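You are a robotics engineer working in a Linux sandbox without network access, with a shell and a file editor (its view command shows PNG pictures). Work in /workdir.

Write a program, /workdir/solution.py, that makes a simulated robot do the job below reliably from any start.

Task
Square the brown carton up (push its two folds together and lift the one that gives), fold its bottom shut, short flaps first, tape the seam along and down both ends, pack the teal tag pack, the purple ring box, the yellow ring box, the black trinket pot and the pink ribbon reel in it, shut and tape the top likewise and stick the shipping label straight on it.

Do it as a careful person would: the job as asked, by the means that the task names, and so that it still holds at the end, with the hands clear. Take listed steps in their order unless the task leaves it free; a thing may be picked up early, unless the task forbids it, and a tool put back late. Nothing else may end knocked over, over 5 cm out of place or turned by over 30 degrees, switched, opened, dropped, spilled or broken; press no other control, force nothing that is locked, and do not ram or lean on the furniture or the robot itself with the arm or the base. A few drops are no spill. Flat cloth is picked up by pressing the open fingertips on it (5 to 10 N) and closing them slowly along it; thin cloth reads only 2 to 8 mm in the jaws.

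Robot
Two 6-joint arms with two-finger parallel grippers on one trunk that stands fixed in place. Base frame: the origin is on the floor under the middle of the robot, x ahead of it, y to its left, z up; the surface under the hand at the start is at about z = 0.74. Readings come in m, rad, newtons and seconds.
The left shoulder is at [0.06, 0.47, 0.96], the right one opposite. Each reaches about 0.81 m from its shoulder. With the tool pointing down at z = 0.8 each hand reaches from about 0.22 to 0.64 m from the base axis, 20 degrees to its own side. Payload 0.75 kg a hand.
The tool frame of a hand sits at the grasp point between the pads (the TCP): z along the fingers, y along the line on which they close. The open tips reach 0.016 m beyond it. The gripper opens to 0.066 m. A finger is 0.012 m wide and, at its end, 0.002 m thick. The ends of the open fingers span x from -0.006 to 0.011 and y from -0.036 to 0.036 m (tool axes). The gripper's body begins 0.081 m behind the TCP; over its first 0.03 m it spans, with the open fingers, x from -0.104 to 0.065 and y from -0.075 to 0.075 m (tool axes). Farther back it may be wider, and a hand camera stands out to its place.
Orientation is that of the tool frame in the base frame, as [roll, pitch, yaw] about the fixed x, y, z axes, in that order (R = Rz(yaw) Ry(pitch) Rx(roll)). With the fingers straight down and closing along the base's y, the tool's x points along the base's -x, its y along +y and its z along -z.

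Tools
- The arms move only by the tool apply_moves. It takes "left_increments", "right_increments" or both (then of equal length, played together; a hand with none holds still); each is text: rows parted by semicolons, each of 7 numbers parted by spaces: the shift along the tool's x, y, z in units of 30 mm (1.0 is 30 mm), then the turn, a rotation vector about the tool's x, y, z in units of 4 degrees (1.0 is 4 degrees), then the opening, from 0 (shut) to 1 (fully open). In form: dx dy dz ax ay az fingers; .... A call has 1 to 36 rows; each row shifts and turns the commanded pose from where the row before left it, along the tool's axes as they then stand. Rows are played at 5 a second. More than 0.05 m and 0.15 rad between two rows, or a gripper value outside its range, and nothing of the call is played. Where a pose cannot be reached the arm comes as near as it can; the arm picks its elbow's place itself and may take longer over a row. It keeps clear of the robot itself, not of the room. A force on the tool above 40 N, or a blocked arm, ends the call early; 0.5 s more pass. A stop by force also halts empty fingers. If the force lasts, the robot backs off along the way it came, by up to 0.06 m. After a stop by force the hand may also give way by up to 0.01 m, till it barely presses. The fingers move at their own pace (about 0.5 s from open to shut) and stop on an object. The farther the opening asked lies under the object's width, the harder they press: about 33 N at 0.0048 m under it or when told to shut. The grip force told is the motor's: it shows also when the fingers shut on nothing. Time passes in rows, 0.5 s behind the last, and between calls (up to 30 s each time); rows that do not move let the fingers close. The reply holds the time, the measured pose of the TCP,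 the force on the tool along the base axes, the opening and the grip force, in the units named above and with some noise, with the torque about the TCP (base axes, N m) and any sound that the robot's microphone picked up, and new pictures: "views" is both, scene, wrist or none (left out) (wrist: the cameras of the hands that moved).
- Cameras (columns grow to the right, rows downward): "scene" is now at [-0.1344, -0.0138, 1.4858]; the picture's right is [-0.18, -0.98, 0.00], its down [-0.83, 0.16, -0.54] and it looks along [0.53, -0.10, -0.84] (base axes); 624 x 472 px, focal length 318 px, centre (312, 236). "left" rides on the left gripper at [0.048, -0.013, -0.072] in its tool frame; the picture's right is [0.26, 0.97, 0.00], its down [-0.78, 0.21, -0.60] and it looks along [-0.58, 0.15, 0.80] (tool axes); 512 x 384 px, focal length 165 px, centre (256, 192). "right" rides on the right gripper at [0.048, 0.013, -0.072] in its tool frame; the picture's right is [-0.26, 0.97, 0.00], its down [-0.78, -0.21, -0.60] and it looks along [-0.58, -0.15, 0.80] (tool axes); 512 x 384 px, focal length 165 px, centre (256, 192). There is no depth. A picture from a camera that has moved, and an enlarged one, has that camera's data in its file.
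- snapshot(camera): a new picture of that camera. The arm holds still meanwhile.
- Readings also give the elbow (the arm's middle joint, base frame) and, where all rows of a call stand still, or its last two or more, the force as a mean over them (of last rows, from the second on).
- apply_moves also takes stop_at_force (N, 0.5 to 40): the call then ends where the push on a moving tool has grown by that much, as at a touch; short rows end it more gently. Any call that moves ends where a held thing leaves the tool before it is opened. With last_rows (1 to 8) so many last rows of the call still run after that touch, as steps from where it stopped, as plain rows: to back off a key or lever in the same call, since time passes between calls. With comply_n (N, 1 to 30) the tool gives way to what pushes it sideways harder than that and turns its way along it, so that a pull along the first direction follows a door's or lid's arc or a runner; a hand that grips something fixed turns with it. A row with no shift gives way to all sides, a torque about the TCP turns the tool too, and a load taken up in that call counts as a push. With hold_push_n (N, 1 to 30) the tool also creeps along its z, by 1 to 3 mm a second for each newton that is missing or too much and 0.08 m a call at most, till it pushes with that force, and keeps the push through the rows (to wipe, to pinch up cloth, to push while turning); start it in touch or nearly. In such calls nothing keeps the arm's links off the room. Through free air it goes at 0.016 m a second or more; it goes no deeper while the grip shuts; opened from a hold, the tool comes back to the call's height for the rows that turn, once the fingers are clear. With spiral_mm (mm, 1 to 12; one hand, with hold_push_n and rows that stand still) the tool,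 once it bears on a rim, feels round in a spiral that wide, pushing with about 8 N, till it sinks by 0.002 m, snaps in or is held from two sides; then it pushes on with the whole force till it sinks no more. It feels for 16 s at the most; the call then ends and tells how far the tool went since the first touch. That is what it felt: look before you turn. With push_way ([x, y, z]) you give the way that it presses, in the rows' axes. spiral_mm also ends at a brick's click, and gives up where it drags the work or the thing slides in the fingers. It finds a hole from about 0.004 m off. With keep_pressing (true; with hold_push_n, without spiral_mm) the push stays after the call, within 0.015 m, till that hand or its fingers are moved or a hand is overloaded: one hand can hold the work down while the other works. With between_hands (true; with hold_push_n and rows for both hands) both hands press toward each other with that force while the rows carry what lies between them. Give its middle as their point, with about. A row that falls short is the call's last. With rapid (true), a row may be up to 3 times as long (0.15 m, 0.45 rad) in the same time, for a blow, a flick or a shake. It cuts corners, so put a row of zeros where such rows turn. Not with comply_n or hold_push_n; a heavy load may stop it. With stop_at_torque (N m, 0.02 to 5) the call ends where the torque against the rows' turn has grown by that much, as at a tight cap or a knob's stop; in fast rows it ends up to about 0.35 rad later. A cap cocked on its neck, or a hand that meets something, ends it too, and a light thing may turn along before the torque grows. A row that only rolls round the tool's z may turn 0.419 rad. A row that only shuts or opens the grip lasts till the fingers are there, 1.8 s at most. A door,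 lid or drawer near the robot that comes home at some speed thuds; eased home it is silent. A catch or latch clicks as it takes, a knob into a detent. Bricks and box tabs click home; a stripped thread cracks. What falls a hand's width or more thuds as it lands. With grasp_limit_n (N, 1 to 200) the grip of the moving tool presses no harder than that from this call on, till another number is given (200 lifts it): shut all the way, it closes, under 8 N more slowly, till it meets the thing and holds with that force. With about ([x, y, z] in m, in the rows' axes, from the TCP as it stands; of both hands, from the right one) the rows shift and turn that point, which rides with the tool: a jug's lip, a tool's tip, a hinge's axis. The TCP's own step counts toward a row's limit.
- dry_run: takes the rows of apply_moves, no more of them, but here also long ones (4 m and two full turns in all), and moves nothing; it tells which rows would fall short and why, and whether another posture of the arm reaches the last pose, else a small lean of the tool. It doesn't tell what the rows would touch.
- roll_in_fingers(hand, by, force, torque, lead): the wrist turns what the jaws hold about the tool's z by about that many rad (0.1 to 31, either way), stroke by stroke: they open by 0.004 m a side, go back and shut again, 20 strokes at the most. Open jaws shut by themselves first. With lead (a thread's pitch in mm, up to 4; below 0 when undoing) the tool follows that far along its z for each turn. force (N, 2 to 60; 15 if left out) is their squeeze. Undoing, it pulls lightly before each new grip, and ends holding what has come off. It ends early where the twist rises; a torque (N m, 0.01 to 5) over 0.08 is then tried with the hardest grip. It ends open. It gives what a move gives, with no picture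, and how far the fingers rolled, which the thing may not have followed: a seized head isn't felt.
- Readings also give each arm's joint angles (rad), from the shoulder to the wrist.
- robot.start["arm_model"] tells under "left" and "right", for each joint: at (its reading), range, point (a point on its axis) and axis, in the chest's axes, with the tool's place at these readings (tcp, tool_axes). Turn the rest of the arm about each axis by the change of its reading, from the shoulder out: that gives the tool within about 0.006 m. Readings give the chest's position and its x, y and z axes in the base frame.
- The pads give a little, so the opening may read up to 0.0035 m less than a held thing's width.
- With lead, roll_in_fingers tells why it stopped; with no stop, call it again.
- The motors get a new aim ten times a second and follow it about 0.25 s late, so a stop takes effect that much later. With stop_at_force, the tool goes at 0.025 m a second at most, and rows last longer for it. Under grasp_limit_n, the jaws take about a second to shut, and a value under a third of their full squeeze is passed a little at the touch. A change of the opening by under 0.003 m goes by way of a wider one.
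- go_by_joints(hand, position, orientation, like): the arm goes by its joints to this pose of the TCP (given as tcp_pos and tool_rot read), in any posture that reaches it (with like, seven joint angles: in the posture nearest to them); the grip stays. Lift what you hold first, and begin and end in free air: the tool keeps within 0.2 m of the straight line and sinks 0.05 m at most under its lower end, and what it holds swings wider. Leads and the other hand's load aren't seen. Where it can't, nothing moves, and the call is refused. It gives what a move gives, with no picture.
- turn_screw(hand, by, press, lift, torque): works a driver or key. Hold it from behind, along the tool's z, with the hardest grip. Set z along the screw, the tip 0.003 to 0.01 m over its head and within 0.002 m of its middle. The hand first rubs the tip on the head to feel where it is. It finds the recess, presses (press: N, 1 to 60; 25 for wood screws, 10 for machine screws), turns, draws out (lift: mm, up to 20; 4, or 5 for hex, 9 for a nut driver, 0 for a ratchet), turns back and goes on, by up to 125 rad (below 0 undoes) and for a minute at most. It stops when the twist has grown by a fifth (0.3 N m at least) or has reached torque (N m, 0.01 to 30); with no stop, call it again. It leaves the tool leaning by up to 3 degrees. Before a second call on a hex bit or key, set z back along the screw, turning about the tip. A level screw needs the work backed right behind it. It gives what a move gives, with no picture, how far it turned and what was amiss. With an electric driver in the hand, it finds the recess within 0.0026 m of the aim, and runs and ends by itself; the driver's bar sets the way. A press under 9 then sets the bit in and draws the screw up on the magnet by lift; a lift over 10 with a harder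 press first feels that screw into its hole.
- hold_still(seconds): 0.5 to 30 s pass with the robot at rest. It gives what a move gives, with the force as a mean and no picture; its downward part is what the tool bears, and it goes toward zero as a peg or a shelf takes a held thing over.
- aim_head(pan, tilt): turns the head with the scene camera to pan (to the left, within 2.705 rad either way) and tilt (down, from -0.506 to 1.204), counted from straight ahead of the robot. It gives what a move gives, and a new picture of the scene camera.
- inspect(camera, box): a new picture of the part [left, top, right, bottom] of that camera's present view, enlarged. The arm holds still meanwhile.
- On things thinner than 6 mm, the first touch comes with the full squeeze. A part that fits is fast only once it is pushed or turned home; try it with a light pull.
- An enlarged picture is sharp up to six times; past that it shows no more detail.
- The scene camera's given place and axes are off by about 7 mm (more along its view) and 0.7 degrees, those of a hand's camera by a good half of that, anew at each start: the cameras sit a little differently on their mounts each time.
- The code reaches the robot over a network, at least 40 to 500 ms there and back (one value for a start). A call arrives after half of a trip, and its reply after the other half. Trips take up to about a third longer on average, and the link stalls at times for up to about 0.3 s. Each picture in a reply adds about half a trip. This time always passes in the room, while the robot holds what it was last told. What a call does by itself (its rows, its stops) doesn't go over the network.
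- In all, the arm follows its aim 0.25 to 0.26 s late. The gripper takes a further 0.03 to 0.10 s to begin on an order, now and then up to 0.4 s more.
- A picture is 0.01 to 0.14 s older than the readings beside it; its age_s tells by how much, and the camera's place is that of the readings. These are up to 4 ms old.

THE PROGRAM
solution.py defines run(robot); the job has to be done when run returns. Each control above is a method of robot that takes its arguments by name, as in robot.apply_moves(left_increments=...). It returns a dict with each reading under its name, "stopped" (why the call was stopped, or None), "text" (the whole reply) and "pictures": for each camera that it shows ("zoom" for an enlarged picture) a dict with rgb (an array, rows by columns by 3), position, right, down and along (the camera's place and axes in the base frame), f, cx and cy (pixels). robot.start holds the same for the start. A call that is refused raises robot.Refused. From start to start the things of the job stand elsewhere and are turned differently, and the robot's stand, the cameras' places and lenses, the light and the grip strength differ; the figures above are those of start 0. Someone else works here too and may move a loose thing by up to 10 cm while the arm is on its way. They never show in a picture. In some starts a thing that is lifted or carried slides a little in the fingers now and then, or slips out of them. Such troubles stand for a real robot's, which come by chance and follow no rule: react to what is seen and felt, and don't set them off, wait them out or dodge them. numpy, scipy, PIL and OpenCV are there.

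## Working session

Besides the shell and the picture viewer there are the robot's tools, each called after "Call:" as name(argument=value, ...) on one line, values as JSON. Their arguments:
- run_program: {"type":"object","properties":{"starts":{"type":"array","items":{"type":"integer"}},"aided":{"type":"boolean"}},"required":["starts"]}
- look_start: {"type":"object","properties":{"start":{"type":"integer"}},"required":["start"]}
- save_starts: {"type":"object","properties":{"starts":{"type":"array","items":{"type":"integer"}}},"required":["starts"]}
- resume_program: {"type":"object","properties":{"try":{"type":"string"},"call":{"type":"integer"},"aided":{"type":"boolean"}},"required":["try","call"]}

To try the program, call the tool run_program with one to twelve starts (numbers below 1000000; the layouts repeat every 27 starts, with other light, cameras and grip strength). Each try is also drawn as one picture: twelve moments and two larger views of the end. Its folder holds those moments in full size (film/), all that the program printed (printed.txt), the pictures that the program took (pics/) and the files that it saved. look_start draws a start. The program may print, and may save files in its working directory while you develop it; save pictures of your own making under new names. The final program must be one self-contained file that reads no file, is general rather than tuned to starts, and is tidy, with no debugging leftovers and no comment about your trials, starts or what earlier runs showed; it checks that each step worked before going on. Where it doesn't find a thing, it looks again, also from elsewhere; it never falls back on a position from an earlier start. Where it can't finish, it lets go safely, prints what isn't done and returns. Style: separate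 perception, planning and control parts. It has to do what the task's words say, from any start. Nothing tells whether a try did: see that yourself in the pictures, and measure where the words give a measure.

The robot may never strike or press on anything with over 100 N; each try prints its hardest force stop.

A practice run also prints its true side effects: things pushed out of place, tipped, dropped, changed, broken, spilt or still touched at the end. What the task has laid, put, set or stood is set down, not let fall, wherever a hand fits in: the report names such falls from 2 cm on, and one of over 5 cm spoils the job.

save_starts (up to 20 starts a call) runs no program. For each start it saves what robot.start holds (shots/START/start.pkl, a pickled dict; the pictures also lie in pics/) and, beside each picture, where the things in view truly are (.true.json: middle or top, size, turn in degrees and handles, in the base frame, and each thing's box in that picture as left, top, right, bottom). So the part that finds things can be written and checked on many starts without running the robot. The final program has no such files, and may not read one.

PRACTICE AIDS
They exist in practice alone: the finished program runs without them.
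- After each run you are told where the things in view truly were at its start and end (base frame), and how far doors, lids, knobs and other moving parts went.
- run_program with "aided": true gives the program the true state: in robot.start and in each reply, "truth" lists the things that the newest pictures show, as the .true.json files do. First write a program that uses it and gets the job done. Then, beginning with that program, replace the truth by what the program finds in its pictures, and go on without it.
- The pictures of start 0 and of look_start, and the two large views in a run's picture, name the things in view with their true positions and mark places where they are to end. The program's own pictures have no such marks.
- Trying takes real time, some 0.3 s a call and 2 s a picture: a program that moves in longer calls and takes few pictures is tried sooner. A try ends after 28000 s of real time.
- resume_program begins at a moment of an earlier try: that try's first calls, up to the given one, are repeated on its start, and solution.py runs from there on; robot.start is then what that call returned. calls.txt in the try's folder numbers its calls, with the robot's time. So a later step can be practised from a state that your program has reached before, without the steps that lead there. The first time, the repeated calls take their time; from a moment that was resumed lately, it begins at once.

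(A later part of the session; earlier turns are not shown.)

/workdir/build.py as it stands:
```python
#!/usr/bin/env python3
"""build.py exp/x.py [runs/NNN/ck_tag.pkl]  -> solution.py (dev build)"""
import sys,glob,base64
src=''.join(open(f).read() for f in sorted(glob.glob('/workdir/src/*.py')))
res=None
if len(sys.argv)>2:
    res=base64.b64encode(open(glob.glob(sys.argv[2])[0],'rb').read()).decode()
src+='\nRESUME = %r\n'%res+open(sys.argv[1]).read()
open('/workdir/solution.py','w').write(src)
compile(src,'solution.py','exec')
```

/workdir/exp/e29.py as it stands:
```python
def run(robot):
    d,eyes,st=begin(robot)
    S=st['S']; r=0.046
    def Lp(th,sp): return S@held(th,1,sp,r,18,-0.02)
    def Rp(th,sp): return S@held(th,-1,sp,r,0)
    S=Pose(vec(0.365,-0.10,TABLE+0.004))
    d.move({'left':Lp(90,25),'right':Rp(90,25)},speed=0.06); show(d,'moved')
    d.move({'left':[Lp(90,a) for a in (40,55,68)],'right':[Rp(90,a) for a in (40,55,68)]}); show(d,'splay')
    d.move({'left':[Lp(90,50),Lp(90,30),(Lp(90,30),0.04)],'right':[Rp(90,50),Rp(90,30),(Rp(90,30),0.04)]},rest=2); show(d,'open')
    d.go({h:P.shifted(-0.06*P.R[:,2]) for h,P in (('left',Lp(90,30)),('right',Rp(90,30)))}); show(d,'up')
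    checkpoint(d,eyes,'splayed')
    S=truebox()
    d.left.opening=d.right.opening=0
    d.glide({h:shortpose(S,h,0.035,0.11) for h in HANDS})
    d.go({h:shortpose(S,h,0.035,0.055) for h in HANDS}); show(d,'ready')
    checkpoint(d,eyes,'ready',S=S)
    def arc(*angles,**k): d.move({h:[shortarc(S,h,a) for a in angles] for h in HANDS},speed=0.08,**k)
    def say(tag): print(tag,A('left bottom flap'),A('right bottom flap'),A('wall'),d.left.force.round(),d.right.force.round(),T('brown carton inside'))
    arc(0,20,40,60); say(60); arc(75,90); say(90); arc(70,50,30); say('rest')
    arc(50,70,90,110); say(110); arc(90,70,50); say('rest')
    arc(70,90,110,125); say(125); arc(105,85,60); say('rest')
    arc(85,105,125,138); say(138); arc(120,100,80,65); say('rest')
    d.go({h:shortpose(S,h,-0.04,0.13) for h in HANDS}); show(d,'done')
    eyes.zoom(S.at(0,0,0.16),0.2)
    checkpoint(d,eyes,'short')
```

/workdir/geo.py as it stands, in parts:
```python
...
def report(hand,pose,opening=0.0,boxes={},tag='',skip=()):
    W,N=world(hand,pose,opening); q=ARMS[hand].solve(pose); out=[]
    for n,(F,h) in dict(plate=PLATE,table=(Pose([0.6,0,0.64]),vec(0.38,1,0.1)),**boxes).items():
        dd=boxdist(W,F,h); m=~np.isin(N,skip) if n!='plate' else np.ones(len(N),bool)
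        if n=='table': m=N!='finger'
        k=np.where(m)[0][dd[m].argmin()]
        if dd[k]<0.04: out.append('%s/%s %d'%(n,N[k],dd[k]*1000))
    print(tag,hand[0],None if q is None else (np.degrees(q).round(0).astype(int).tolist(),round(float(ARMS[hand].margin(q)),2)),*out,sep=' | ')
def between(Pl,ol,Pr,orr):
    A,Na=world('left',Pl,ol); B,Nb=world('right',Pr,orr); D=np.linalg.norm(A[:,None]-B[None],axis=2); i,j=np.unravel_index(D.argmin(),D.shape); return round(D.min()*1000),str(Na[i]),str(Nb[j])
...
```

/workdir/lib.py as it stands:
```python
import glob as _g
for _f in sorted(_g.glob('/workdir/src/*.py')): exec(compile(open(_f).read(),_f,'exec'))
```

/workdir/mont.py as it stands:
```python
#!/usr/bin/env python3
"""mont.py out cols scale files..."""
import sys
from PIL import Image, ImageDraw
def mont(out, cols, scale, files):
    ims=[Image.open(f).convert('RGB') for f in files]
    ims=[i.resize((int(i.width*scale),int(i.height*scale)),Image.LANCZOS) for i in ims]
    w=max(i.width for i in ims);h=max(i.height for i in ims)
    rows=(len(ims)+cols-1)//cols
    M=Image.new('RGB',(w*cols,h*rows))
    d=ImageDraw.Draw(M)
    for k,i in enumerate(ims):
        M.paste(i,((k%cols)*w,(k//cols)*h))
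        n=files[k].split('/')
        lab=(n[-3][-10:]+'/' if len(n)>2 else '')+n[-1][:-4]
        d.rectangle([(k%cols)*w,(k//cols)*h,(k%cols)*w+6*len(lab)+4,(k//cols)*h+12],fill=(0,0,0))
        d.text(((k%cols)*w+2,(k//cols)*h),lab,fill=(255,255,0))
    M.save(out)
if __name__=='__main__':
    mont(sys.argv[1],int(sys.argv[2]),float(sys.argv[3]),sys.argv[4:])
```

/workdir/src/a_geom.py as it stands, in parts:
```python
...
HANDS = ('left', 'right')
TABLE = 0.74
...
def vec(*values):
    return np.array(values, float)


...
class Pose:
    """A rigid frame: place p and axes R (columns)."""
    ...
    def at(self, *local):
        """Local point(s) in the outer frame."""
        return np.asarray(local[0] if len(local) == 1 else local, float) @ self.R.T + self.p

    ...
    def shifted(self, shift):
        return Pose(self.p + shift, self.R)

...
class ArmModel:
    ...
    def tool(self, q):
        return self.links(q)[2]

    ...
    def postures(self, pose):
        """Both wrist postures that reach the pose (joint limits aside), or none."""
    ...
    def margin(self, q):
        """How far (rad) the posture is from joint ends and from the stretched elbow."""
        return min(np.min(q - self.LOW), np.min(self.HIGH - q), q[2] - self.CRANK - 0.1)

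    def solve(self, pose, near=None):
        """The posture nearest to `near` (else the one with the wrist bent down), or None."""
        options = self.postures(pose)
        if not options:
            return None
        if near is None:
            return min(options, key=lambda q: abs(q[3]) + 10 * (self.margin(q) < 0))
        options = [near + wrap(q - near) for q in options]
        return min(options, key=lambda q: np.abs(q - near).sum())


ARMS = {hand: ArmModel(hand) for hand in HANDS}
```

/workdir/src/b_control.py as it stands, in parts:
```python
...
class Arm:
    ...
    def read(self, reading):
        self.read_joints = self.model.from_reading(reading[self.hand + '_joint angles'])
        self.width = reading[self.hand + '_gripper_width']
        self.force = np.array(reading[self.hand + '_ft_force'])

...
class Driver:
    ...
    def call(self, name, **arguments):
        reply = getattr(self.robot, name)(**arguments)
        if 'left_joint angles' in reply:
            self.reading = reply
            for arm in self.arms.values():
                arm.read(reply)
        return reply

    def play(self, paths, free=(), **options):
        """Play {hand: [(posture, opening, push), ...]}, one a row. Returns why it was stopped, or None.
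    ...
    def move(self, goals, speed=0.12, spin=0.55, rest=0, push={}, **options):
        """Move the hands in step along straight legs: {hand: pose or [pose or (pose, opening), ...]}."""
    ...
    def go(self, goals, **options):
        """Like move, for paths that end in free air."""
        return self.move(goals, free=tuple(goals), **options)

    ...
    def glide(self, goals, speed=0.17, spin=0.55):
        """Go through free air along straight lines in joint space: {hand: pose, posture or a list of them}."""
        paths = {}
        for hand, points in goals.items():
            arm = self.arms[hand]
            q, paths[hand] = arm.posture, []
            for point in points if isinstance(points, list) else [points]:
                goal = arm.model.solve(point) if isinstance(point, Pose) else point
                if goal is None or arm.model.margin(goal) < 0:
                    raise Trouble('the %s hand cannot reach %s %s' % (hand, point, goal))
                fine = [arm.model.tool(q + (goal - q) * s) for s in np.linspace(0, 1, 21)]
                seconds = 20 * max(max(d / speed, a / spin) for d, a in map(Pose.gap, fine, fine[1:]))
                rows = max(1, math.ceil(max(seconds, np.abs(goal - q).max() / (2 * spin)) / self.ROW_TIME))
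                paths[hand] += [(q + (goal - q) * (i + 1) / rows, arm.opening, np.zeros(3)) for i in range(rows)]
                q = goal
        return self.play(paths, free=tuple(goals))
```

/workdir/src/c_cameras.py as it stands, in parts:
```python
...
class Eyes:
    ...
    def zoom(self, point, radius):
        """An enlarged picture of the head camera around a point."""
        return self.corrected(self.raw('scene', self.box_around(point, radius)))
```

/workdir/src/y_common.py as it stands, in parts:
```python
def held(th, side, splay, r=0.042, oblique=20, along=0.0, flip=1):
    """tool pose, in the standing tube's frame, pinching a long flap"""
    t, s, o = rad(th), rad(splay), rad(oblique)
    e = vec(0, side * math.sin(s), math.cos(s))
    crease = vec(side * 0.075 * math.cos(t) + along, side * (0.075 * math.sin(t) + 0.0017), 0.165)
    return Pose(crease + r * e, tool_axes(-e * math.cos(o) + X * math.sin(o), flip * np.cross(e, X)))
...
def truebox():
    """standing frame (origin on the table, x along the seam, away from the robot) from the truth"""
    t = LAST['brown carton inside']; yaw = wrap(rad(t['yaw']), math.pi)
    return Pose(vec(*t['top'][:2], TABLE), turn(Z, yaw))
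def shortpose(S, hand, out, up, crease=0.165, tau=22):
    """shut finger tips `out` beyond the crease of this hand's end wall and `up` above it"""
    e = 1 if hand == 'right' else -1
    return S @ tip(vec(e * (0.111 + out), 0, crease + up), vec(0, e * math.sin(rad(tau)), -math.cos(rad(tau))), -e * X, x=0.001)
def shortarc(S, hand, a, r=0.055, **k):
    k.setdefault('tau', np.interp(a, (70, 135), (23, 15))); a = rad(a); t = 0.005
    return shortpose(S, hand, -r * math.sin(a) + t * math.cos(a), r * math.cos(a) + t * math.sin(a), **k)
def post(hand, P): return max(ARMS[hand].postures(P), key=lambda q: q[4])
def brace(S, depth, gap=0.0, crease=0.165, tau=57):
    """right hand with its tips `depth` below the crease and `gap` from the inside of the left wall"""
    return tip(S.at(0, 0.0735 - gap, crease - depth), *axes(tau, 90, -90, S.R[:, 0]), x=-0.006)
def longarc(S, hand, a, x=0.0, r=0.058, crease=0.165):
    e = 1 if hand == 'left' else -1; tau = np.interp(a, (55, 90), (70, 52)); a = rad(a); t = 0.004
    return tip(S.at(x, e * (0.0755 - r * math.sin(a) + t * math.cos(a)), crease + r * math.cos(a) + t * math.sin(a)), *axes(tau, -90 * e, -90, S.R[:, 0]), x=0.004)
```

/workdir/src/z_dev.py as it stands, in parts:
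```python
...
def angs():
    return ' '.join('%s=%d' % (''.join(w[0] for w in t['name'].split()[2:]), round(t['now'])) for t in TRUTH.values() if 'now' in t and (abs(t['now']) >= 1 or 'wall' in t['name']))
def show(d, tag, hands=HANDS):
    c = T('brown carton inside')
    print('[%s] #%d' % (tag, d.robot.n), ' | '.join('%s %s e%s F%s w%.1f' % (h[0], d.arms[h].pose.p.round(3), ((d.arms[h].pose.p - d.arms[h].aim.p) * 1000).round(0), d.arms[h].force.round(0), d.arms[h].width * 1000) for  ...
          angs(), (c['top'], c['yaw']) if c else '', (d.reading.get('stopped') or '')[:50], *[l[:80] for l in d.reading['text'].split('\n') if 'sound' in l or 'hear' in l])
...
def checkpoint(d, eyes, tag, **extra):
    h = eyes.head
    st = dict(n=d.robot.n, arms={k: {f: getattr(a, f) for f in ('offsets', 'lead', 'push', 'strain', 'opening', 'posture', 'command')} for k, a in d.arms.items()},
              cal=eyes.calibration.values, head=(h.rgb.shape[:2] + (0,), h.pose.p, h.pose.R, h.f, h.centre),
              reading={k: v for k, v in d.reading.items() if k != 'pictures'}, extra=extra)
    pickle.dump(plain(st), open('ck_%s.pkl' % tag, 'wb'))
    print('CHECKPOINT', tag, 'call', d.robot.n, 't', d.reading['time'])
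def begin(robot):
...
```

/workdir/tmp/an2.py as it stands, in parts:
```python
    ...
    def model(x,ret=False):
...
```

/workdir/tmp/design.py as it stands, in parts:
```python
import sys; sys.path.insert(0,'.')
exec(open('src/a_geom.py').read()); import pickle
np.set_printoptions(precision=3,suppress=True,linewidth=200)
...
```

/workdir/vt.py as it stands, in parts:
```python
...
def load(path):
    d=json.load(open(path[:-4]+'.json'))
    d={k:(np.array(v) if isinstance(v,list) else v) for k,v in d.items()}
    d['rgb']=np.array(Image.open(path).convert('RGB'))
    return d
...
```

View /workdir/runs/045_start7/film.png

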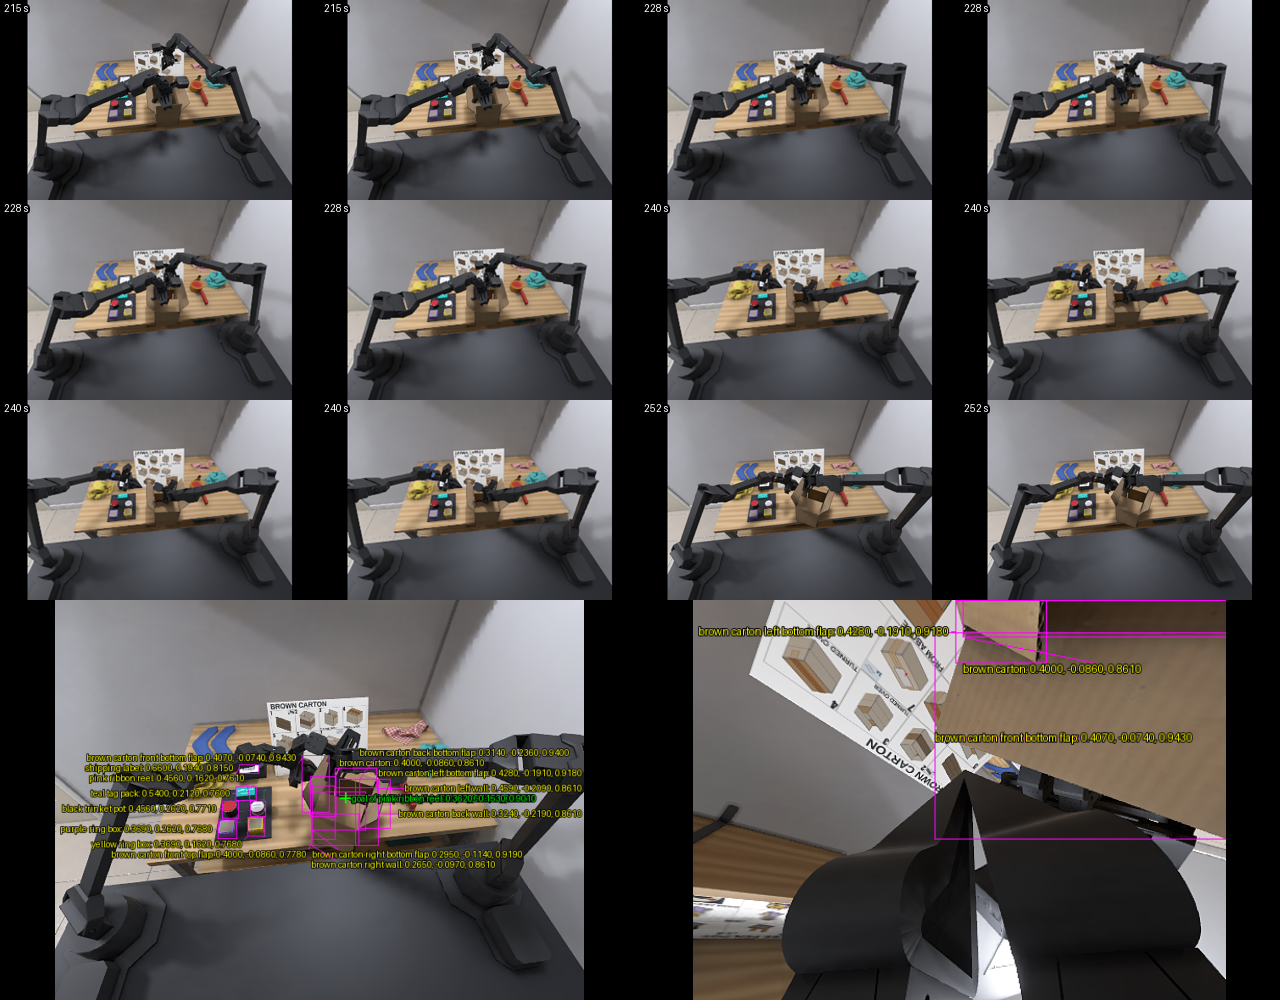

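```bash
cd /workdir && cat > tmp/c.py <<'E'
from geo import *
S=Pose(vec(0.365,-0.10,TABLE))
for sp in (25,50,70,90,100,110):
    P=S@held(90,-1,sp,0.046,0); print(sp,[(np.degrees(q).round().tolist(),round(ARMS['right'].margin(q),2)) for q in ARMS['right'].postures(P)])
    P=S@held(90,1,sp,0.046,18,-0.02); print('   L',[(np.degrees(q).round().tolist(),round(ARMS['left'].margin(q),2)) for q in ARMS['left'].postures(P)])
for dep,gap in ((-0.08,0.04),(-0.04,0.03),(0,0.015),(0.035,0.0)):
    P=brace(S,dep,gap,tau=56); print(dep,np.degrees(post('right',P)).round(),P)
for a in (-45,-20,0,30,55,70,90):
    report('left',longarc(S,'left',a),0.066,tag=a); report('right',longarc(S,'right',a),0.066,tag=a)
    print(between(longarc(S,'left',a),0.066,brace(S,0.035,0,tau=56),0),between(longarc(S,'left',a),0.066,longarc(S,'right',a),0.066))
E
python3 - < tmp/c.py
```

```text
25 [([32.0, 5.0, 110.0, 26.0, 54.0, 18.0], np.float64(1.05)), ([32.0, 5.0, 110.0, -154.0, -54.0, -162.0], np.float64(0.08))]
   L [([-60.0, 22.0, 87.0, 6.0, 41.0, -68.0], np.float64(0.75)), ([-60.0, 22.0, 87.0, -174.0, -41.0, 112.0], np.float64(-0.13))]
50 [([19.0, 6.0, 123.0, 65.0, 53.0, -24.0], np.float64(0.85)), ([19.0, 6.0, 123.0, -115.0, -53.0, 156.0], np.float64(0.17))]
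   L [([-54.0, 16.0, 110.0, -75.0, 10.0, 7.0], np.float64(0.86)), ([-54.0, 16.0, 110.0, 105.0, -10.0, -173.0], np.float64(-0.12))]
70 [([12.0, 15.0, 129.0, 87.0, 67.0, -52.0], np.float64(0.75)), ([12.0, 15.0, 129.0, -93.0, -67.0, 128.0], np.float64(0.58))]
   L [([-51.0, 21.0, 120.0, -146.0, 36.0, 74.0], np.float64(0.35)), ([-51.0, 21.0, 120.0, 34.0, -36.0, -106.0], np.float64(0.77))]
90 [([9.0, 31.0, 129.0, 98.0, 87.0, -70.0], np.float64(0.58)), ([9.0, 31.0, 129.0, -82.0, -87.0, 110.0], np.float64(0.23))]
   L [([-49.0, 33.0, 122.0, -155.0, 67.0, 80.0], np.float64(0.19)), ([-49.0, 33.0, 122.0, 25.0, -67.0, -100.0], np.float64(0.56))]
100 [([10.0, 40.0, 127.0, 102.0, 97.0, -76.0], np.float64(0.4)), ([10.0, 40.0, 127.0, -78.0, -97.0, 104.0], np.float64(0.05))]
   L [([-49.0, 41.0, 119.0, -158.0, 81.0, 79.0], np.float64(0.15)), ([-49.0, 41.0, 119.0, 22.0, -81.0, -101.0], np.float64(0.33))]
110 [([12.0, 48.0, 123.0, 105.0, 108.0, -80.0], np.float64(0.22)), ([12.0, 48.0, 123.0, -75.0, -108.0, 100.0], np.float64(-0.13))]
   L [([-51.0, 49.0, 114.0, -161.0, 93.0, 78.0], np.float64(0.09)), ([-51.0, 49.0, 114.0, 19.0, -93.0, -102.0], np.float64(0.12))]
-0.08 [ 36.  10. 108.  69.  46. -99.] Pose([ 0.365  -0.0831  0.989 ], z=[ 0.     0.829 -0.559], y=[-1.  0.  0.])
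-0.04 [  37.   15.  110.   76.   43. -107.] Pose([ 0.365  -0.0731  0.949 ], z=[ 0.     0.829 -0.559], y=[-1.  0.  0.])
0 [  39.   21.  109.   83.   41. -115.] Pose([ 0.365  -0.0581  0.909 ], z=[ 0.     0.829 -0.559], y=[-1.  0.  0.])
0.035 [  41.   27.  108.   89.   39. -122.] Pose([ 0.365  -0.0431  0.874 ], z=[ 0.     0.829 -0.559], y=[-1.  0.  0.])
-45 | l | ([-39, 22, 109, 80, -48, -53], 0.76)
-45 | r | ([9, 10, 129, 83, 69, -136], 0.53)
(82, 'finger', 'finger') (232, 'finger', 'finger')
-20 | l | ([-41, 22, 105, 82, -45, -57], 0.76)
-20 | r | ([13, 8, 127, 84, 67, -132], 0.6)
(74, 'finger', 'finger') (191, 'finger', 'finger')
0 | l | ([-43, 23, 101, 83, -43, -60], 0.73)
0 | r | ([16, 8, 126, 86, 65, -130], 0.63)
(55, 'finger', 'd405') (152, 'finger', 'finger')
30 | l | ([-46, 27, 96, 82, -41, -62], 0.66)
30 | r | ([21, 10, 124, 90, 61, -130], 0.62)
(35, 'finger', 'finger') (93, 'finger', 'finger')
55 | l | ([-48, 31, 93, 81, -40, -61], 0.6)
55 | r | ([24, 14, 123, -87, -59, 47], 0.72)
(13, 'finger', 'finger') (54, 'finger', 'finger')
70 | l | ([-50, 32, 88, -83, 35, 103], 0.58)
70 | r | ([27, 13, 120, 86, 52, -125], 0.72)
(8, 'finger', 'finger') (35, 'finger', 'finger')
90 | l | ([-52, 35, 81, -59, 35, 80], 0.53)
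90 | r | ([31, 13, 117, 73, 45, -112], 0.91)
(11, 'finger', 'finger') (23, 'finger', 'finger')
```

```bash
cd /workdir && cat > exp/e33.py <<'E'
def run(robot):
    d,eyes,st=begin(robot)
    S=st['S']; r=0.046
    def say(tag): print(tag,angs(),d.left.force.round(),d.right.force.round(),[LAST['brown carton inside'][k] for k in ('top','yaw')])
    def Lp(th,sp): return S@held(th,1,sp,r,18,-0.02)
    def Rp(th,sp): return S@held(th,-1,sp,r,0)
    S=Pose(vec(0.365,-0.10,TABLE+0.004))
    d.move({'left':Lp(90,25),'right':Rp(90,25)},speed=0.06)
    d.move({'left':[Lp(90,a) for a in (40,55,68,70,72)],'right':[Rp(90,a) for a in (40,55,68,85,102)]},rest=12); say('splay')
    d.move({'left':[Lp(90,55),Lp(90,40),(Lp(90,40),0.04)],'right':[Rp(90,78),Rp(90,58),(Rp(90,58),0.04)]},rest=2); say('open')
    d.go({h:P.shifted(-0.06*P.R[:,2]) for h,P in (('left',Lp(90,40)),('right',Rp(90,58)))}); say('up')
    S=truebox()
    d.left.opening=d.right.opening=0
    d.glide({h:shortpose(S,h,0.035,0.11) for h in HANDS})
    d.go({h:shortpose(S,h,0.035,0.055) for h in HANDS})
    def arc(*angles,**k): d.move({h:[shortarc(S,h,a) for a in angles] for h in HANDS},speed=0.08,**k)
    arc(0,20,40,60,80,100,115,127,rest=15); say(127); arc(105,85,65,45); say('rest')
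    d.go({h:shortpose(S,h,-0.01,0.10,tau=30) for h in HANDS})
    S=truebox()
    d.left.opening=0.066
    out=longarc(S,'left',-45).shifted(0.03*S.R[:,1])
    d.glide({'left':[out.shifted(vec(0,0.02,0.09)),out],'right':post('right',brace(S,-0.10,0.05,tau=56))})
    d.go({'left':out,'right':brace(S,-0.04,0.03,tau=56)}); show(d,'over')
    checkpoint(d,eyes,'over',S=S)
    for dep,gap in ((0,0.015),(0.02,0.008),(0.035,0.002)): d.move({'right':brace(S,dep,gap,tau=56)},speed=0.05); say(dep)
    for a in ((-40,-20),(0,),(20,),(40,),(55,),(66,)):
        d.move({'left':[longarc(S,'left',b) for b in a]},speed=0.06); say(a)
    eyes.zoom(S.at(0,0,0.16),0.16)
    checkpoint(d,eyes,'held',S=S)
    d.call('hold_still',seconds=2)
    d.move({'left':[longarc(S,'left',b) for b in (55,40)]},speed=0.06); say('eased')
    d.move({'right':brace(S,0.0,0.04,tau=56)},speed=0.06); say('R out')
    d.go({'right':brace(S,-0.09,0.12,tau=56)}); say('R out')
    eyes.zoom(S.at(0,0,0.16),0.16)
    checkpoint(d,eyes,'first',S=S)
E
./build.py exp/e33.py runs/041_start7/ck_back.pkl
```

```text
(no output)
```

Call:
resume_program(try="041_start7", call=173, aided=true)

```text
start 7: the program crashed; ended at 232 s after 19 calls; force stops 0; side effects: none; picture: runs/046_start7/film.png
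truly, at the start (base frame, m): brown carton middle [0.419, -0.052, 0.742], turned -85.0 degrees; teal tag pack middle [0.54, 0.212, 0.76], turned -90.0 degrees; brown carton inside top [0.379, -0.055, 0.818], turned -85.0 degrees; purple ring box middle [0.369, 0.262, 0.768], turned -90.0 degrees; yellow ring box middle [0.369, 0.162, 0.768], turned -90.0 degrees; black trinket pot middle [0.456, 0.262, 0.771], turned -90.0 degrees; pink ribbon reel middle [0.456, 0.162, 0.761], turned -90.0 degrees; shipping label middle [0.66, 0.194, 0.815], turned -89.0 degrees; brown carton left bottom flap middle [0.336, -0.023, 0.748], turned to 0.0 degrees (shut 90.0, open 0.0); brown carton front bottom flap middle [0.335, -0.058, 0.742], turned to 0.0 degrees (shut 90.0, open 0.0); black work board middle [0.454, 0.212, 0.744], turned -90.0 degrees; brown carton left wall middle [0.416, -0.017, 0.748], turned to 2.0 degrees (shut 90.0, open 0.0); brown carton back bottom flap middle [0.347, -0.208, 0.751], turned to 0.0 degrees (shut 90.0, open 0.0); brown carton back wall middle [0.431, -0.201, 0.751], turned to 178.0 degrees (shut 90.0, open 0.0); brown carton left top flap middle [0.496, -0.01, 0.748], turned to 0.0 degrees (shut 90.0, open 0.0); brown carton front top flap middle [0.502, -0.045, 0.742], turned to 0.0 degrees (shut 90.0, open 0.0)
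truly, at the end (base frame, m): brown carton middle [0.376, -0.025, 0.861], turned 177.0 degrees; teal tag pack middle [0.54, 0.212, 0.76], turned -90.0 degrees; brown carton inside top [0.373, -0.102, 0.901], turned 177.0 degrees; purple ring box middle [0.369, 0.262, 0.768], turned -90.0 degrees; yellow ring box middle [0.369, 0.162, 0.768], turned -90.0 degrees; black trinket pot middle [0.456, 0.262, 0.771], turned -90.0 degrees; pink ribbon reel middle [0.456, 0.162, 0.761], turned -90.0 degrees; shipping label middle [0.66, 0.194, 0.815], turned -89.0 degrees; brown carton left bottom flap middle [0.447, -0.104, 0.919], turned to 65.9 degrees (shut 90.0, open 0.0); brown carton right bottom flap middle [0.293, -0.099, 0.919], turned to 66.2 degrees (shut 90.0, open 0.0); brown carton right wall middle [0.258, -0.097, 0.861], turned to 88.0 degrees (shut 90.0, open 0.0); brown carton front bottom flap middle [0.377, -0.002, 0.938], turned to -37.1 degrees (shut 90.0, open 0.0); brown carton left wall middle [0.482, -0.107, 0.861], turned to 88.0 degrees (shut 90.0, open 0.0); brown carton back bottom flap middle [0.362, -0.21, 0.929], turned to -55.3 degrees (shut 90.0, open 0.0); brown carton back wall middle [0.364, -0.178, 0.861], turned to 92.0 degrees (shut 90.0, open 0.0); brown carton right top flap middle [0.259, -0.097, 0.782], turned to 0.6 degrees (shut 90.0, open 0.0)
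truly, parts that move: brown carton left bottom flap turns from 90 (shut) to 0 (open) degrees: 0 at the start, -13.2 to 115.8 on the way, 65.9 at the end; brown carton front bottom flap turns from 90 (shut) to 0 (open) degrees: 0 at the start, -68.9 to 0 on the way, -37.1 at the end; brown carton left wall turns from 90 (shut) to 0 (open) degrees: 2 at the start, 2 to 90.1 on the way, 88 at the end; brown carton back bottom flap turns from 90 (shut) to 0 (open) degrees: 0 at the start, -99.7 to 0 on the way, -55.3 at the end; brown carton back wall turns from 90 (shut) to 0 (open) degrees: 178 at the start, 89.9 to 178 on the way, 92 at the end; brown carton left top flap turns from 90 (shut) to 0 (open) degrees: 0 at the start, -1.2 to 0 on the way, -1.2 at the end; brown carton front top flap turns from 90 (shut) to 0 (open) degrees: 0 at the start, 0 to 1.1 on the way, 0.9 at the end; brown carton right bottom flap turns from 90 (shut) to 0 (open) degrees: -0 at the start, -0 to 116 on the way, 66.2 at the end
splay bbf=-100 fbf=-69 bw=90 ftf=1 rw=90 lw=90 [0. 2. 4.] [-1. -3.  2.] [[0.365, -0.099, 0.901], -180.0]
open bbf=-56 fbf=-37 bw=91 lbf=-13 rw=89 [-2.  3.  0.] [ 0. -0. -2.] [[0.362, -0.1, 0.901], -180.0]
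up bbf=-56 fbf=-37 bw=91 lbf=-13 rw=89 lw=89 [ 2. -3. -1.] [-0.  1. -2.] [[0.362, -0.1, 0.901], -180.0]
127 rbf=116 lbf=116 rw=88 lw=88 bw=92 fbf=-37 bbf=-55 [-2.  3.  3.] [-2. -4.  4.] [[0.374, -0.102, 0.901], 178.0]
rest rbf=66 lbf=66 rw=88 lw=88 fbf=-37 bbf=-55 bw=92 [ 3. -6. -0.] [-4. -4. -1.] [[0.373, -0.102, 0.901], 177.0]
Traceback (most recent call last):
  File "solution.py", line 753, in run
    d.glide({'left':[out.shifted(vec(0,0.02,0.09)),out],'right':post('right',brace(S,-0.10,0.05,tau=56))})
    ~~~~~~~^^^^^^^^^^^^^^^^^^^^^^^^^^^^^^^^^^^^^^^^^^^^^^^^^^^^^^^^^^^^^^^^^^^^^^^^^^^^^^^^^^^^^^^^^^^^^^^
  File "solution.py", line 350, in glide
    return self.play(paths, free=tuple(goals))
           ~~~~~~~~~^^^^^^^^^^^^^^^^^^^^^^^^^^
  File "solution.py", line 279, in play
    raise Trouble('the %s: %s' % (key, why))
<run_path>.Trouble: the left hand would fall short: row 28, 29, 30, 31, 32, 33 (row 28: the arm can't take that pose from this posture; short by 0.008 m and 0.052 rad; another posture of the arm reaches the last pose)
```

```bash
cd /workdir && python3 - <<'E'
s=open('src/a_geom.py').read()
s=s.replace("""            return min(options, key=lambda q: abs(q[3]) + 10 * (self.margin(q) < 0))""","""            return max(options, key=lambda q: min(self.margin(q), 0.2) + 0.01 * (q[4] > 0))""")
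s=s.replace('(else the one with the wrist bent down)','(else, where its joints allow, the one with the wrist bent forward)')
open('src/a_geom.py','w').write(s)
s=open('src/b_control.py').read()
old=s[s.index("                fine = [arm.model.tool"):s.index("        return self.play(paths, free=tuple(goals))")]
new='''                for stop in arm.model.stops(q, goal):
                    fine = [arm.model.tool(q + (stop - q) * s) for s in np.linspace(0, 1, 21)]
                    seconds = 20 * max(max(d / speed, a / spin) for d, a in map(Pose.gap, fine, fine[1:]))
                    rows = max(1, math.ceil(max(seconds, np.abs(stop - q).max() / (2 * spin)) / self.ROW_TIME))
                    paths[hand] += [(q + (stop - q) * (i + 1) / rows, arm.opening, np.zeros(3)) for i in range(rows)]
                    q = stop
'''
s=s.replace(old,new)
open('src/b_control.py','w').write(s)
s=open('src/a_geom.py').read()
s=s.replace('''

ARMS = {''','''
    @staticmethod
    def stops(q, goal):
        """Postures on the way to the goal, such that the two rolls rest while the wrist is straight."""
        if q[4] * goal[4] >= 0:
            return [goal]
        crossing = q + (goal - q) * q[4] / (q[4] - goal[4])
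        before, after = crossing.copy(), crossing.copy()
        before[4], after[4] = np.clip((q[4], goal[4]), -0.35, 0.35)
        return [before, after, goal]


ARMS = {''')
open('src/a_geom.py','w').write(s)
s=open('exp/e33.py').read()
s=s.replace("    S=truebox()\n    d.left.opening=d.right.opening=0\n","    checkpoint(d,eyes,'splayed')\n    S=truebox()\n    d.left.opening=d.right.opening=0\n")
s=s.replace("    S=truebox()\n    d.left.opening=0.066","    checkpoint(d,eyes,'short')\n    S=truebox()\n    d.left.opening=0.066")
open('exp/e33.py','w').write(s)
E
./build.py exp/e33.py runs/041_start7/ck_back.pkl
```

```text
(no output)
```

Call:
resume_program(try="041_start7", call=173, aided=true)

```text
start 7: the program ran to its end; ended at 261 s after 49 calls; force stops 0; side effects: none; picture: runs/047_start7/film.png
truly, at the start (base frame, m): brown carton middle [0.419, -0.052, 0.742], turned -85.0 degrees; teal tag pack middle [0.54, 0.212, 0.76], turned -90.0 degrees; brown carton inside top [0.379, -0.055, 0.818], turned -85.0 degrees; purple ring box middle [0.369, 0.262, 0.768], turned -90.0 degrees; yellow ring box middle [0.369, 0.162, 0.768], turned -90.0 degrees; black trinket pot middle [0.456, 0.262, 0.771], turned -90.0 degrees; pink ribbon reel middle [0.456, 0.162, 0.761], turned -90.0 degrees; shipping label middle [0.66, 0.194, 0.815], turned -89.0 degrees; brown carton left bottom flap middle [0.336, -0.023, 0.748], turned to 0.0 degrees (shut 90.0, open 0.0); brown carton front bottom flap middle [0.335, -0.058, 0.742], turned to 0.0 degrees (shut 90.0, open 0.0); black work board middle [0.454, 0.212, 0.744], turned -90.0 degrees; brown carton left wall middle [0.416, -0.017, 0.748], turned to 2.0 degrees (shut 90.0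, open 0.0); brown carton back bottom flap middle [0.347, -0.208, 0.751], turned to 0.0 degrees (shut 90.0, open 0.0); brown carton back wall middle [0.431, -0.201, 0.751], turned to 178.0 degrees (shut 90.0, open 0.0); brown carton left top flap middle [0.496, -0.01, 0.748], turned to 0.0 degrees (shut 90.0, open 0.0); brown carton front top flap middle [0.502, -0.045, 0.742], turned to 0.0 degrees (shut 90.0, open 0.0)
truly, at the end (base frame, m): brown carton middle [0.375, -0.042, 0.861], turned 178.0 degrees; teal tag pack middle [0.54, 0.212, 0.76], turned -90.0 degrees; brown carton inside top [0.372, -0.118, 0.901], turned 178.0 degrees; purple ring box middle [0.369, 0.262, 0.768], turned -90.0 degrees; yellow ring box middle [0.369, 0.162, 0.768], turned -90.0 degrees; black trinket pot middle [0.456, 0.262, 0.771], turned -90.0 degrees; pink ribbon reel middle [0.456, 0.162, 0.761], turned -90.0 degrees; shipping label middle [0.66, 0.194, 0.815], turned -89.0 degrees; brown carton front bottom flap middle [0.374, -0.058, 0.941], turned to 26.2 degrees (shut 90.0, open 0.0); brown carton back bottom flap middle [0.362, -0.226, 0.929], turned to -55.2 degrees (shut 90.0, open 0.0); brown carton left bottom flap middle [0.443, -0.119, 0.904], turned to 88.2 degrees (shut 90.0, open 0.0); brown carton right bottom flap middle [0.294, -0.117, 0.911], turned to 78.8 degrees (shut 90.0, open 0.0); brown carton back wall middle [0.363, -0.195, 0.861], turned to 92.6 degrees (shut 90.0, open 0.0); brown carton left wall middle [0.481, -0.122, 0.861], turned to 87.4 degrees (shut 90.0, open 0.0); brown carton right wall middle [0.257, -0.115, 0.861], turned to 87.4 degrees (shut 90.0, open 0.0); brown carton front top flap middle [0.375, -0.042, 0.778], turned to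 0.7 degrees (shut 90.0, open 0.0)
truly, parts that move: brown carton left bottom flap turns from 90 (shut) to 0 (open) degrees: 0 at the start, -13.2 to 115.6 on the way, 88.2 at the end; brown carton front bottom flap turns from 90 (shut) to 0 (open) degrees: 0 at the start, -68.8 to 59.2 on the way, 26.2 at the end; brown carton left wall turns from 90 (shut) to 0 (open) degrees: 2 at the start, 2 to 90.6 on the way, 87.4 at the end; brown carton back bottom flap turns from 90 (shut) to 0 (open) degrees: 0 at the start, -99.8 to 0 on the way, -55.2 at the end; brown carton back wall turns from 90 (shut) to 0 (open) degrees: 178 at the start, 89.4 to 178 on the way, 92.6 at the end; brown carton left top flap turns from 90 (shut) to 0 (open) degrees: 0 at the start, -1.2 to 0 on the way, -1.2 at the end; brown carton front top flap turns from 90 (shut) to 0 (open) degrees: 0 at the start, 0 to 2.3 on the way, 0.7 at the end; brown carton right bottom flap turns from 90 (shut) to 0 (open) degrees: -0 at the start, -0 to 116.9 on the way, 78.8 at the end
splay bbf=-100 fbf=-69 bw=89 rw=91 lw=91 [-1.  2.  4.] [-1. -3.  2.] [[0.364, -0.099, 0.901], -180.0]
open bbf=-56 fbf=-37 bw=90 lbf=-13 rw=90 [-2.  3.  0.] [ 0. -0. -2.] [[0.361, -0.1, 0.901], -179.0]
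up bbf=-56 fbf=-37 bw=90 lbf=-13 rw=90 lw=90 [ 2. -3. -1.] [-0.  1. -2.] [[0.361, -0.1, 0.901], -179.0]
CHECKPOINT splayed call 181 t 214.1
127 rbf=117 lbf=116 rw=88 lw=88 bw=92 fbf=-37 bbf=-55 [-3.  4.  3.] [-2. -4.  4.] [[0.371, -0.103, 0.901], 177.0]
rest rbf=67 lbf=66 rw=88 lw=88 fbf=-37 bbf=-55 bw=92 [ 4. -8.  0.] [-3. -4. -1.] [[0.37, -0.103, 0.901], 177.0]
CHECKPOINT short call 191 t 231.6
[over] #195 l [0.377 0.06  0.949] e[-1. -0. -1.] F[ 2. -1.  0.] w65.9 | r [ 0.372 -0.076  0.949] e[ 0. -0. -0.] F[ 1. -0.  2.] w0.0 fbf=-37 lbf=66 rbf=67 bw=92 bbf=-55 lw=88 rw=88 ftf=2 ([0.37, -0.103, 0.901], 177.0) 
CHECKPOINT over call 195 t 237.2
0 fbf=-37 lbf=66 rbf=67 lw=88 bw=92 rw=88 ftf=2 bbf=-55 [ 2. -1. -2.] [-3. -3.  1.] [[0.37, -0.103, 0.901], 177.0]
0.02 fbf=-37 lbf=78 rbf=79 ftf=2 lw=88 bw=92 rw=88 ltf=-1 [ 2. -1. -0.] [-3. -4.  3.] [[0.37, -0.103, 0.901], 177.0]
0.035 fbf=-37 lbf=88 rbf=90 ftf=2 lw=88 rw=88 bw=92 ltf=-1 [ 2. -2. -1.] [-3. -4.  3.] [[0.371, -0.098, 0.901], 177.0]
(-40, -20) fbf=-17 lbf=89 rbf=91 ftf=2 lw=87 rw=87 bw=93 ltf=-1 [-3.  5. -1.] [-3. -4.  4.] [[0.371, -0.099, 0.902], 177.0]
(0,) lbf=89 rbf=91 ftf=2 lw=87 rw=87 bw=93 ltf=-1 [-4.  6. -2.] [-4. -5.  5.] [[0.372, -0.099, 0.902], 177.0]
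(20,) fbf=18 lbf=89 rbf=91 ftf=2 lw=87 rw=87 bw=93 ltf=-1 [-4.  7.  0.] [-2. -4.  5.] [[0.372, -0.1, 0.902], 177.0]
(40,) fbf=33 lbf=88 ftf=1 rbf=91 lw=87 rw=87 bw=93 ltf=-1 [-4.  9.  2.] [-2. -5.  4.] [[0.372, -0.106, 0.901], 178.0]
(55,) fbf=48 lbf=89 ftf=1 rbf=91 lw=87 rw=87 bw=93 ltf=-1 [-4. 10.  3.] [-2. -6.  3.] [[0.374, -0.107, 0.901], 177.0]
(66,) fbf=58 lbf=89 ftf=1 rbf=91 lw=87 rw=87 bw=93 ltf=-1 [-5.  9.  4.] [-1. -6.  3.] [[0.374, -0.108, 0.901], 177.0]
CHECKPOINT held call 214 t 251.0
eased fbf=36 lbf=89 ftf=2 rbf=91 lw=88 rw=88 bw=92 ltf=-1 [ 3. -2. -1.] [-1. -3.  3.] [[0.373, -0.107, 0.901], 178.0]
R out fbf=27 lbf=88 rbf=79 bw=93 lw=87 rw=87 bbf=-55 [ 3. -2. -1.] [ 3.  3. -2.] [[0.373, -0.115, 0.901], 178.0]
R out fbf=26 bbf=-55 lbf=88 rbf=79 bw=93 lw=87 rw=87 [ 3. -2. -1.] [ 4.  4. -1.] [[0.372, -0.118, 0.901], 178.0]
CHECKPOINT first call 222 t 260.0
```

```bash
cd /workdir
cat exp/e9.py | head -60; python3 - <<'E'
import json
t=json.load(open('/workdir/shots/7/pics/000_scene.true.json')) if False else None
import glob
for f in glob.glob('/workdir/shots/7/**/*.true.json',recursive=True):
    for t in json.load(open(f))['things']:
        if 'gun' in t['name']: print(f,t)
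E
```

```text
def run(robot):
    d,st=begin(robot)
    head(d,-0.15,0.9)
    C=carton(d); u,v=C.R[:,0],C.R[:,1]
    def L(uu,vv,h,tau=22): p=C.at(uu,vv,h); return tip(p,*lean('left',p,tau))
    def Rr(uu,vv,h,tau=25): return tip(C.at(uu,vv,h),v*math.sin(rad(tau))-Z*math.cos(rad(tau)),-u,x=-0.006)
    d.opening['right']=0
    d.glide({'left':L(-0.06,0,0.06),'right':Rr(0.14,-0.135,0.05)})
    d.move({'left':L(-0.06,0,-0.012),'right':Rr(0.14,-0.135,0.012)},speed=0.08); show(d,'pin')
    d.move({'right':Rr(0.14,-0.135,-0.02)},stop_at_force=4); h=C.local(d.pose('right').at(-0.006,0,0.016))[2]; print('h',h)
    d.move({'right':Rr(0.14,-0.135,h+0.007)}); show(d,'up',['right']); print(C.local(d.pose('right').at(-0.006,0,0.016)))
    d.move({'right':Rr(0.14,-0.108,h+0.007)},speed=0.04); show(d,'in',['right']); print(C.local(d.pose('right').at(-0.006,0,0.016)))
    def arc(th,r=0.06): return Rr(0.14,-0.045-r*math.cos(rad(th)),h+0.007+r*math.sin(rad(th)))
    d.move({'right':[arc(t) for t in (8,16,24)]},speed=0.04); show(d,'arc',['right'])
    zoom(d,C.at(0.1,-0.05,0.02),0.12)
    d.move({'right':[arc(t,0.05) for t in (35,50,65,80)]},speed=0.06); show(d,'arc',['right'])
    d.move({'right':[Rr(0.14,-0.10,0.04),Rr(0.14,-0.10,0.02)]},speed=0.06); show(d,'back',['right'])
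    zoom(d,C.at(0.1,-0.05,0.02),0.12)
    d.move({'right':[Rr(0.14,-0.075,0.015),Rr(0.14,-0.075,-0.015)]},speed=0.06); show(d,'pin',['right'])
    d.move({'left':[L(-0.06,0,0.03),L(-0.13,-0.02,0.03),L(-0.13,-0.02,0.01)]})
    d.move({'left':L(-0.13,-0.02,-0.02)},stop_at_force=4); hl=C.local(d.pose('left').at(0.0025,0,0.016))[2]; print('hl',hl)
    checkpoint(d,'pinned',C=(C.p,C.R),hl=hl)
    d.move({'left':L(-0.108,-0.02,hl)},speed=0.04); show(d,'push')
    for th in (6,12,20,30):
        d.move({'left':L(0.11-0.215*math.cos(rad(th)),-0.02,hl+0.215*math.sin(rad(th)))},speed=0.05); show(d,'lift%d'%th)
    zoom(d,C.at(0.07,0,0.04),0.18)
    d.move({'left':[L(-0.12,-0.02,0.04),L(-0.14,-0.02,0.04)]},speed=0.06,rest=3); show(d,'release',['left'])
    d.move({'right':[Rr(0.14,-0.08,0.02),Rr(0.14,-0.14,0.03),Rr(0.14,-0.14,0.1)]},speed=0.08,rest=3); show(d,'release',['right'])
    zoom(d,C.at(0.07,0,0.04),0.18)
    checkpoint(d,'cracked')
```

```bash
cd /workdir && ls runs/009_start0/pics runs/009_start0/film runs/047_start7/pics | head -80
```

```text
runs/009_start0/film:
00_0s.png
01_2s.png
02_2s.png
03_8s.png
04_19s.png
05_19s.png
06_25s.png
07_25s.png
08_32s.png
09_37s.png
10_37s.png
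11_39s.png

runs/009_start0/pics:
000_left.json
000_left.png
000_right.json
000_right.png
000_scene.json
000_scene.png
002_scene.json
002_scene.png
007_zoom.json
007_zoom.png
011_zoom.json
011_zoom.png
016_left.json
016_left.png
017_zoom.json
017_zoom.png
020_left.json
020_left.png
021_zoom.json
021_zoom.png
025_left.json
025_left.png
026_zoom.json
026_zoom.png
030_left.json
030_left.png
031_zoom.json
031_zoom.png
033_left.json
033_left.png
034_zoom.json
034_zoom.png

runs/047_start7/pics:
254_zoom.json
254_zoom.png
263_zoom.json
263_zoom.png
```

```bash
cd /workdir && sed -n '/^def run/,$p' runs/009_start0/solution.py | head -50; ls shots/7 shots/7/pics; grep -h -o '{"name": "red tape gun[^}]*}' -r shots/7 | head -3; ./mont.py tmp/m.png 2 1.0 runs/047_start7/pics/254_zoom.png runs/009_start0/pics/017_zoom.png runs/009_start0/pics/026_zoom.png runs/009_start0/pics/031_zoom.png
```

```text
def run(robot):
    d,st=begin(robot)
    d.glide({'left':Pose([0.30,0.15,1.00],tool_axes(-Z,Y))})
    head(d,-0.4,0.8)
    al=rad(58)
    gun=Pose([0.641,-0.595,0.769])   # origin roller
    grasp=Pose([0.458,-0.557,0.762],tool_axes(vec(math.cos(al),0,-math.sin(al)),Y))
    pre=grasp.shifted(Z*0.08)
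    d.glide({'right':pre})
    d.move({'right':grasp},speed=0.08); show(d,'at',['right'])
    d.grip('right',0); show(d,'grip',['right'])
    zoom(d,[0.48,-0.55,0.80],0.18)
    gun=truegun(d,gun); print(gs(gun))
    hold=d.pose('right').inv()@gun; print('hold',hold)
    d.move({'right':d.aim['right'].shifted(Z*0.18)},speed=0.08); show(d,'lift',['right'])
    gun=truegun(d,gun); print(gs(gun));hold=d.pose('right').inv()@gun; print('hold',hold)
    G=Pose([0.40,-0.34,0.82],np.column_stack([-Z,-Y,-X])).turned(X,rad(-30))
    print(chk('right',[G@hold.inv()]))
    d.glide({'right':G@hold.inv()}); show(d,'up',['right'])
    zoom(d,[0.40,-0.30,0.92],0.2)
    for k in range(2):
        gun=truegun(d,G); print(gs(gun));hold=d.pose('right').inv()@gun; print('hold',hold)
        d.move({'right':G@gun.inv()@d.aim['right']})
    gun=truegun(d,G); print(gs(gun));hold=d.pose('right').inv()@gun
    L=Pose([0.30,-0.10,0.87],tool_axes(vec(0.35,-0.9,-0.1),X)); 
    if L.R[2,0]<0: L=L.turned(L.R[:,2],math.pi)
    print(chk('left',[L]))
    d.glide({'left':L}); show(d,'L',['left'])
    zoom(d,[0.40,-0.34,0.83],0.09,'left')
    checkpoint(d,'up',hold=(hold.p,hold.R))
    def st(tag):
        show(d,tag,['right']); g=truegun(d,G)
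        if g: print('    ',gs(g),'slip',((d.pose('right')@hold).inv()@g).p,np.degrees(rotvec(((d.pose('right')@hold).inv()@g).R)).round(1))
    d.move({'right':d.aim['right'].shifted(-Z*0.1)},stop_at_force=6); st('down')
    d.move({'right':d.aim['right'].shifted(-Z*0.012)}); st('press')
    zoom(d,[0.40,-0.34,0.77],0.06,'left')
    for k in range(4):
        d.move({'right':d.aim['right'].shifted(Y*0.025)},speed=0.05,rest=2); st('go')
        if k%2: zoom(d,[0.40,-0.30,0.77],0.08,'left')
    d.move({'right':d.aim['right'].shifted(Z*0.05)},speed=0.05,rest=2); st('lift')
    zoom(d,[0.40,-0.30,0.79],0.08,'left')
    print([t for t in d.reading['truth'] if 'tape' in t['name']])
shots/7:
pics
start.pkl

shots/7/pics:
000_left.json
000_left.png
000_left.true.json
000_right.json
000_right.png
000_right.true.json
000_scene.json
000_scene.png
000_scene.true.json
```

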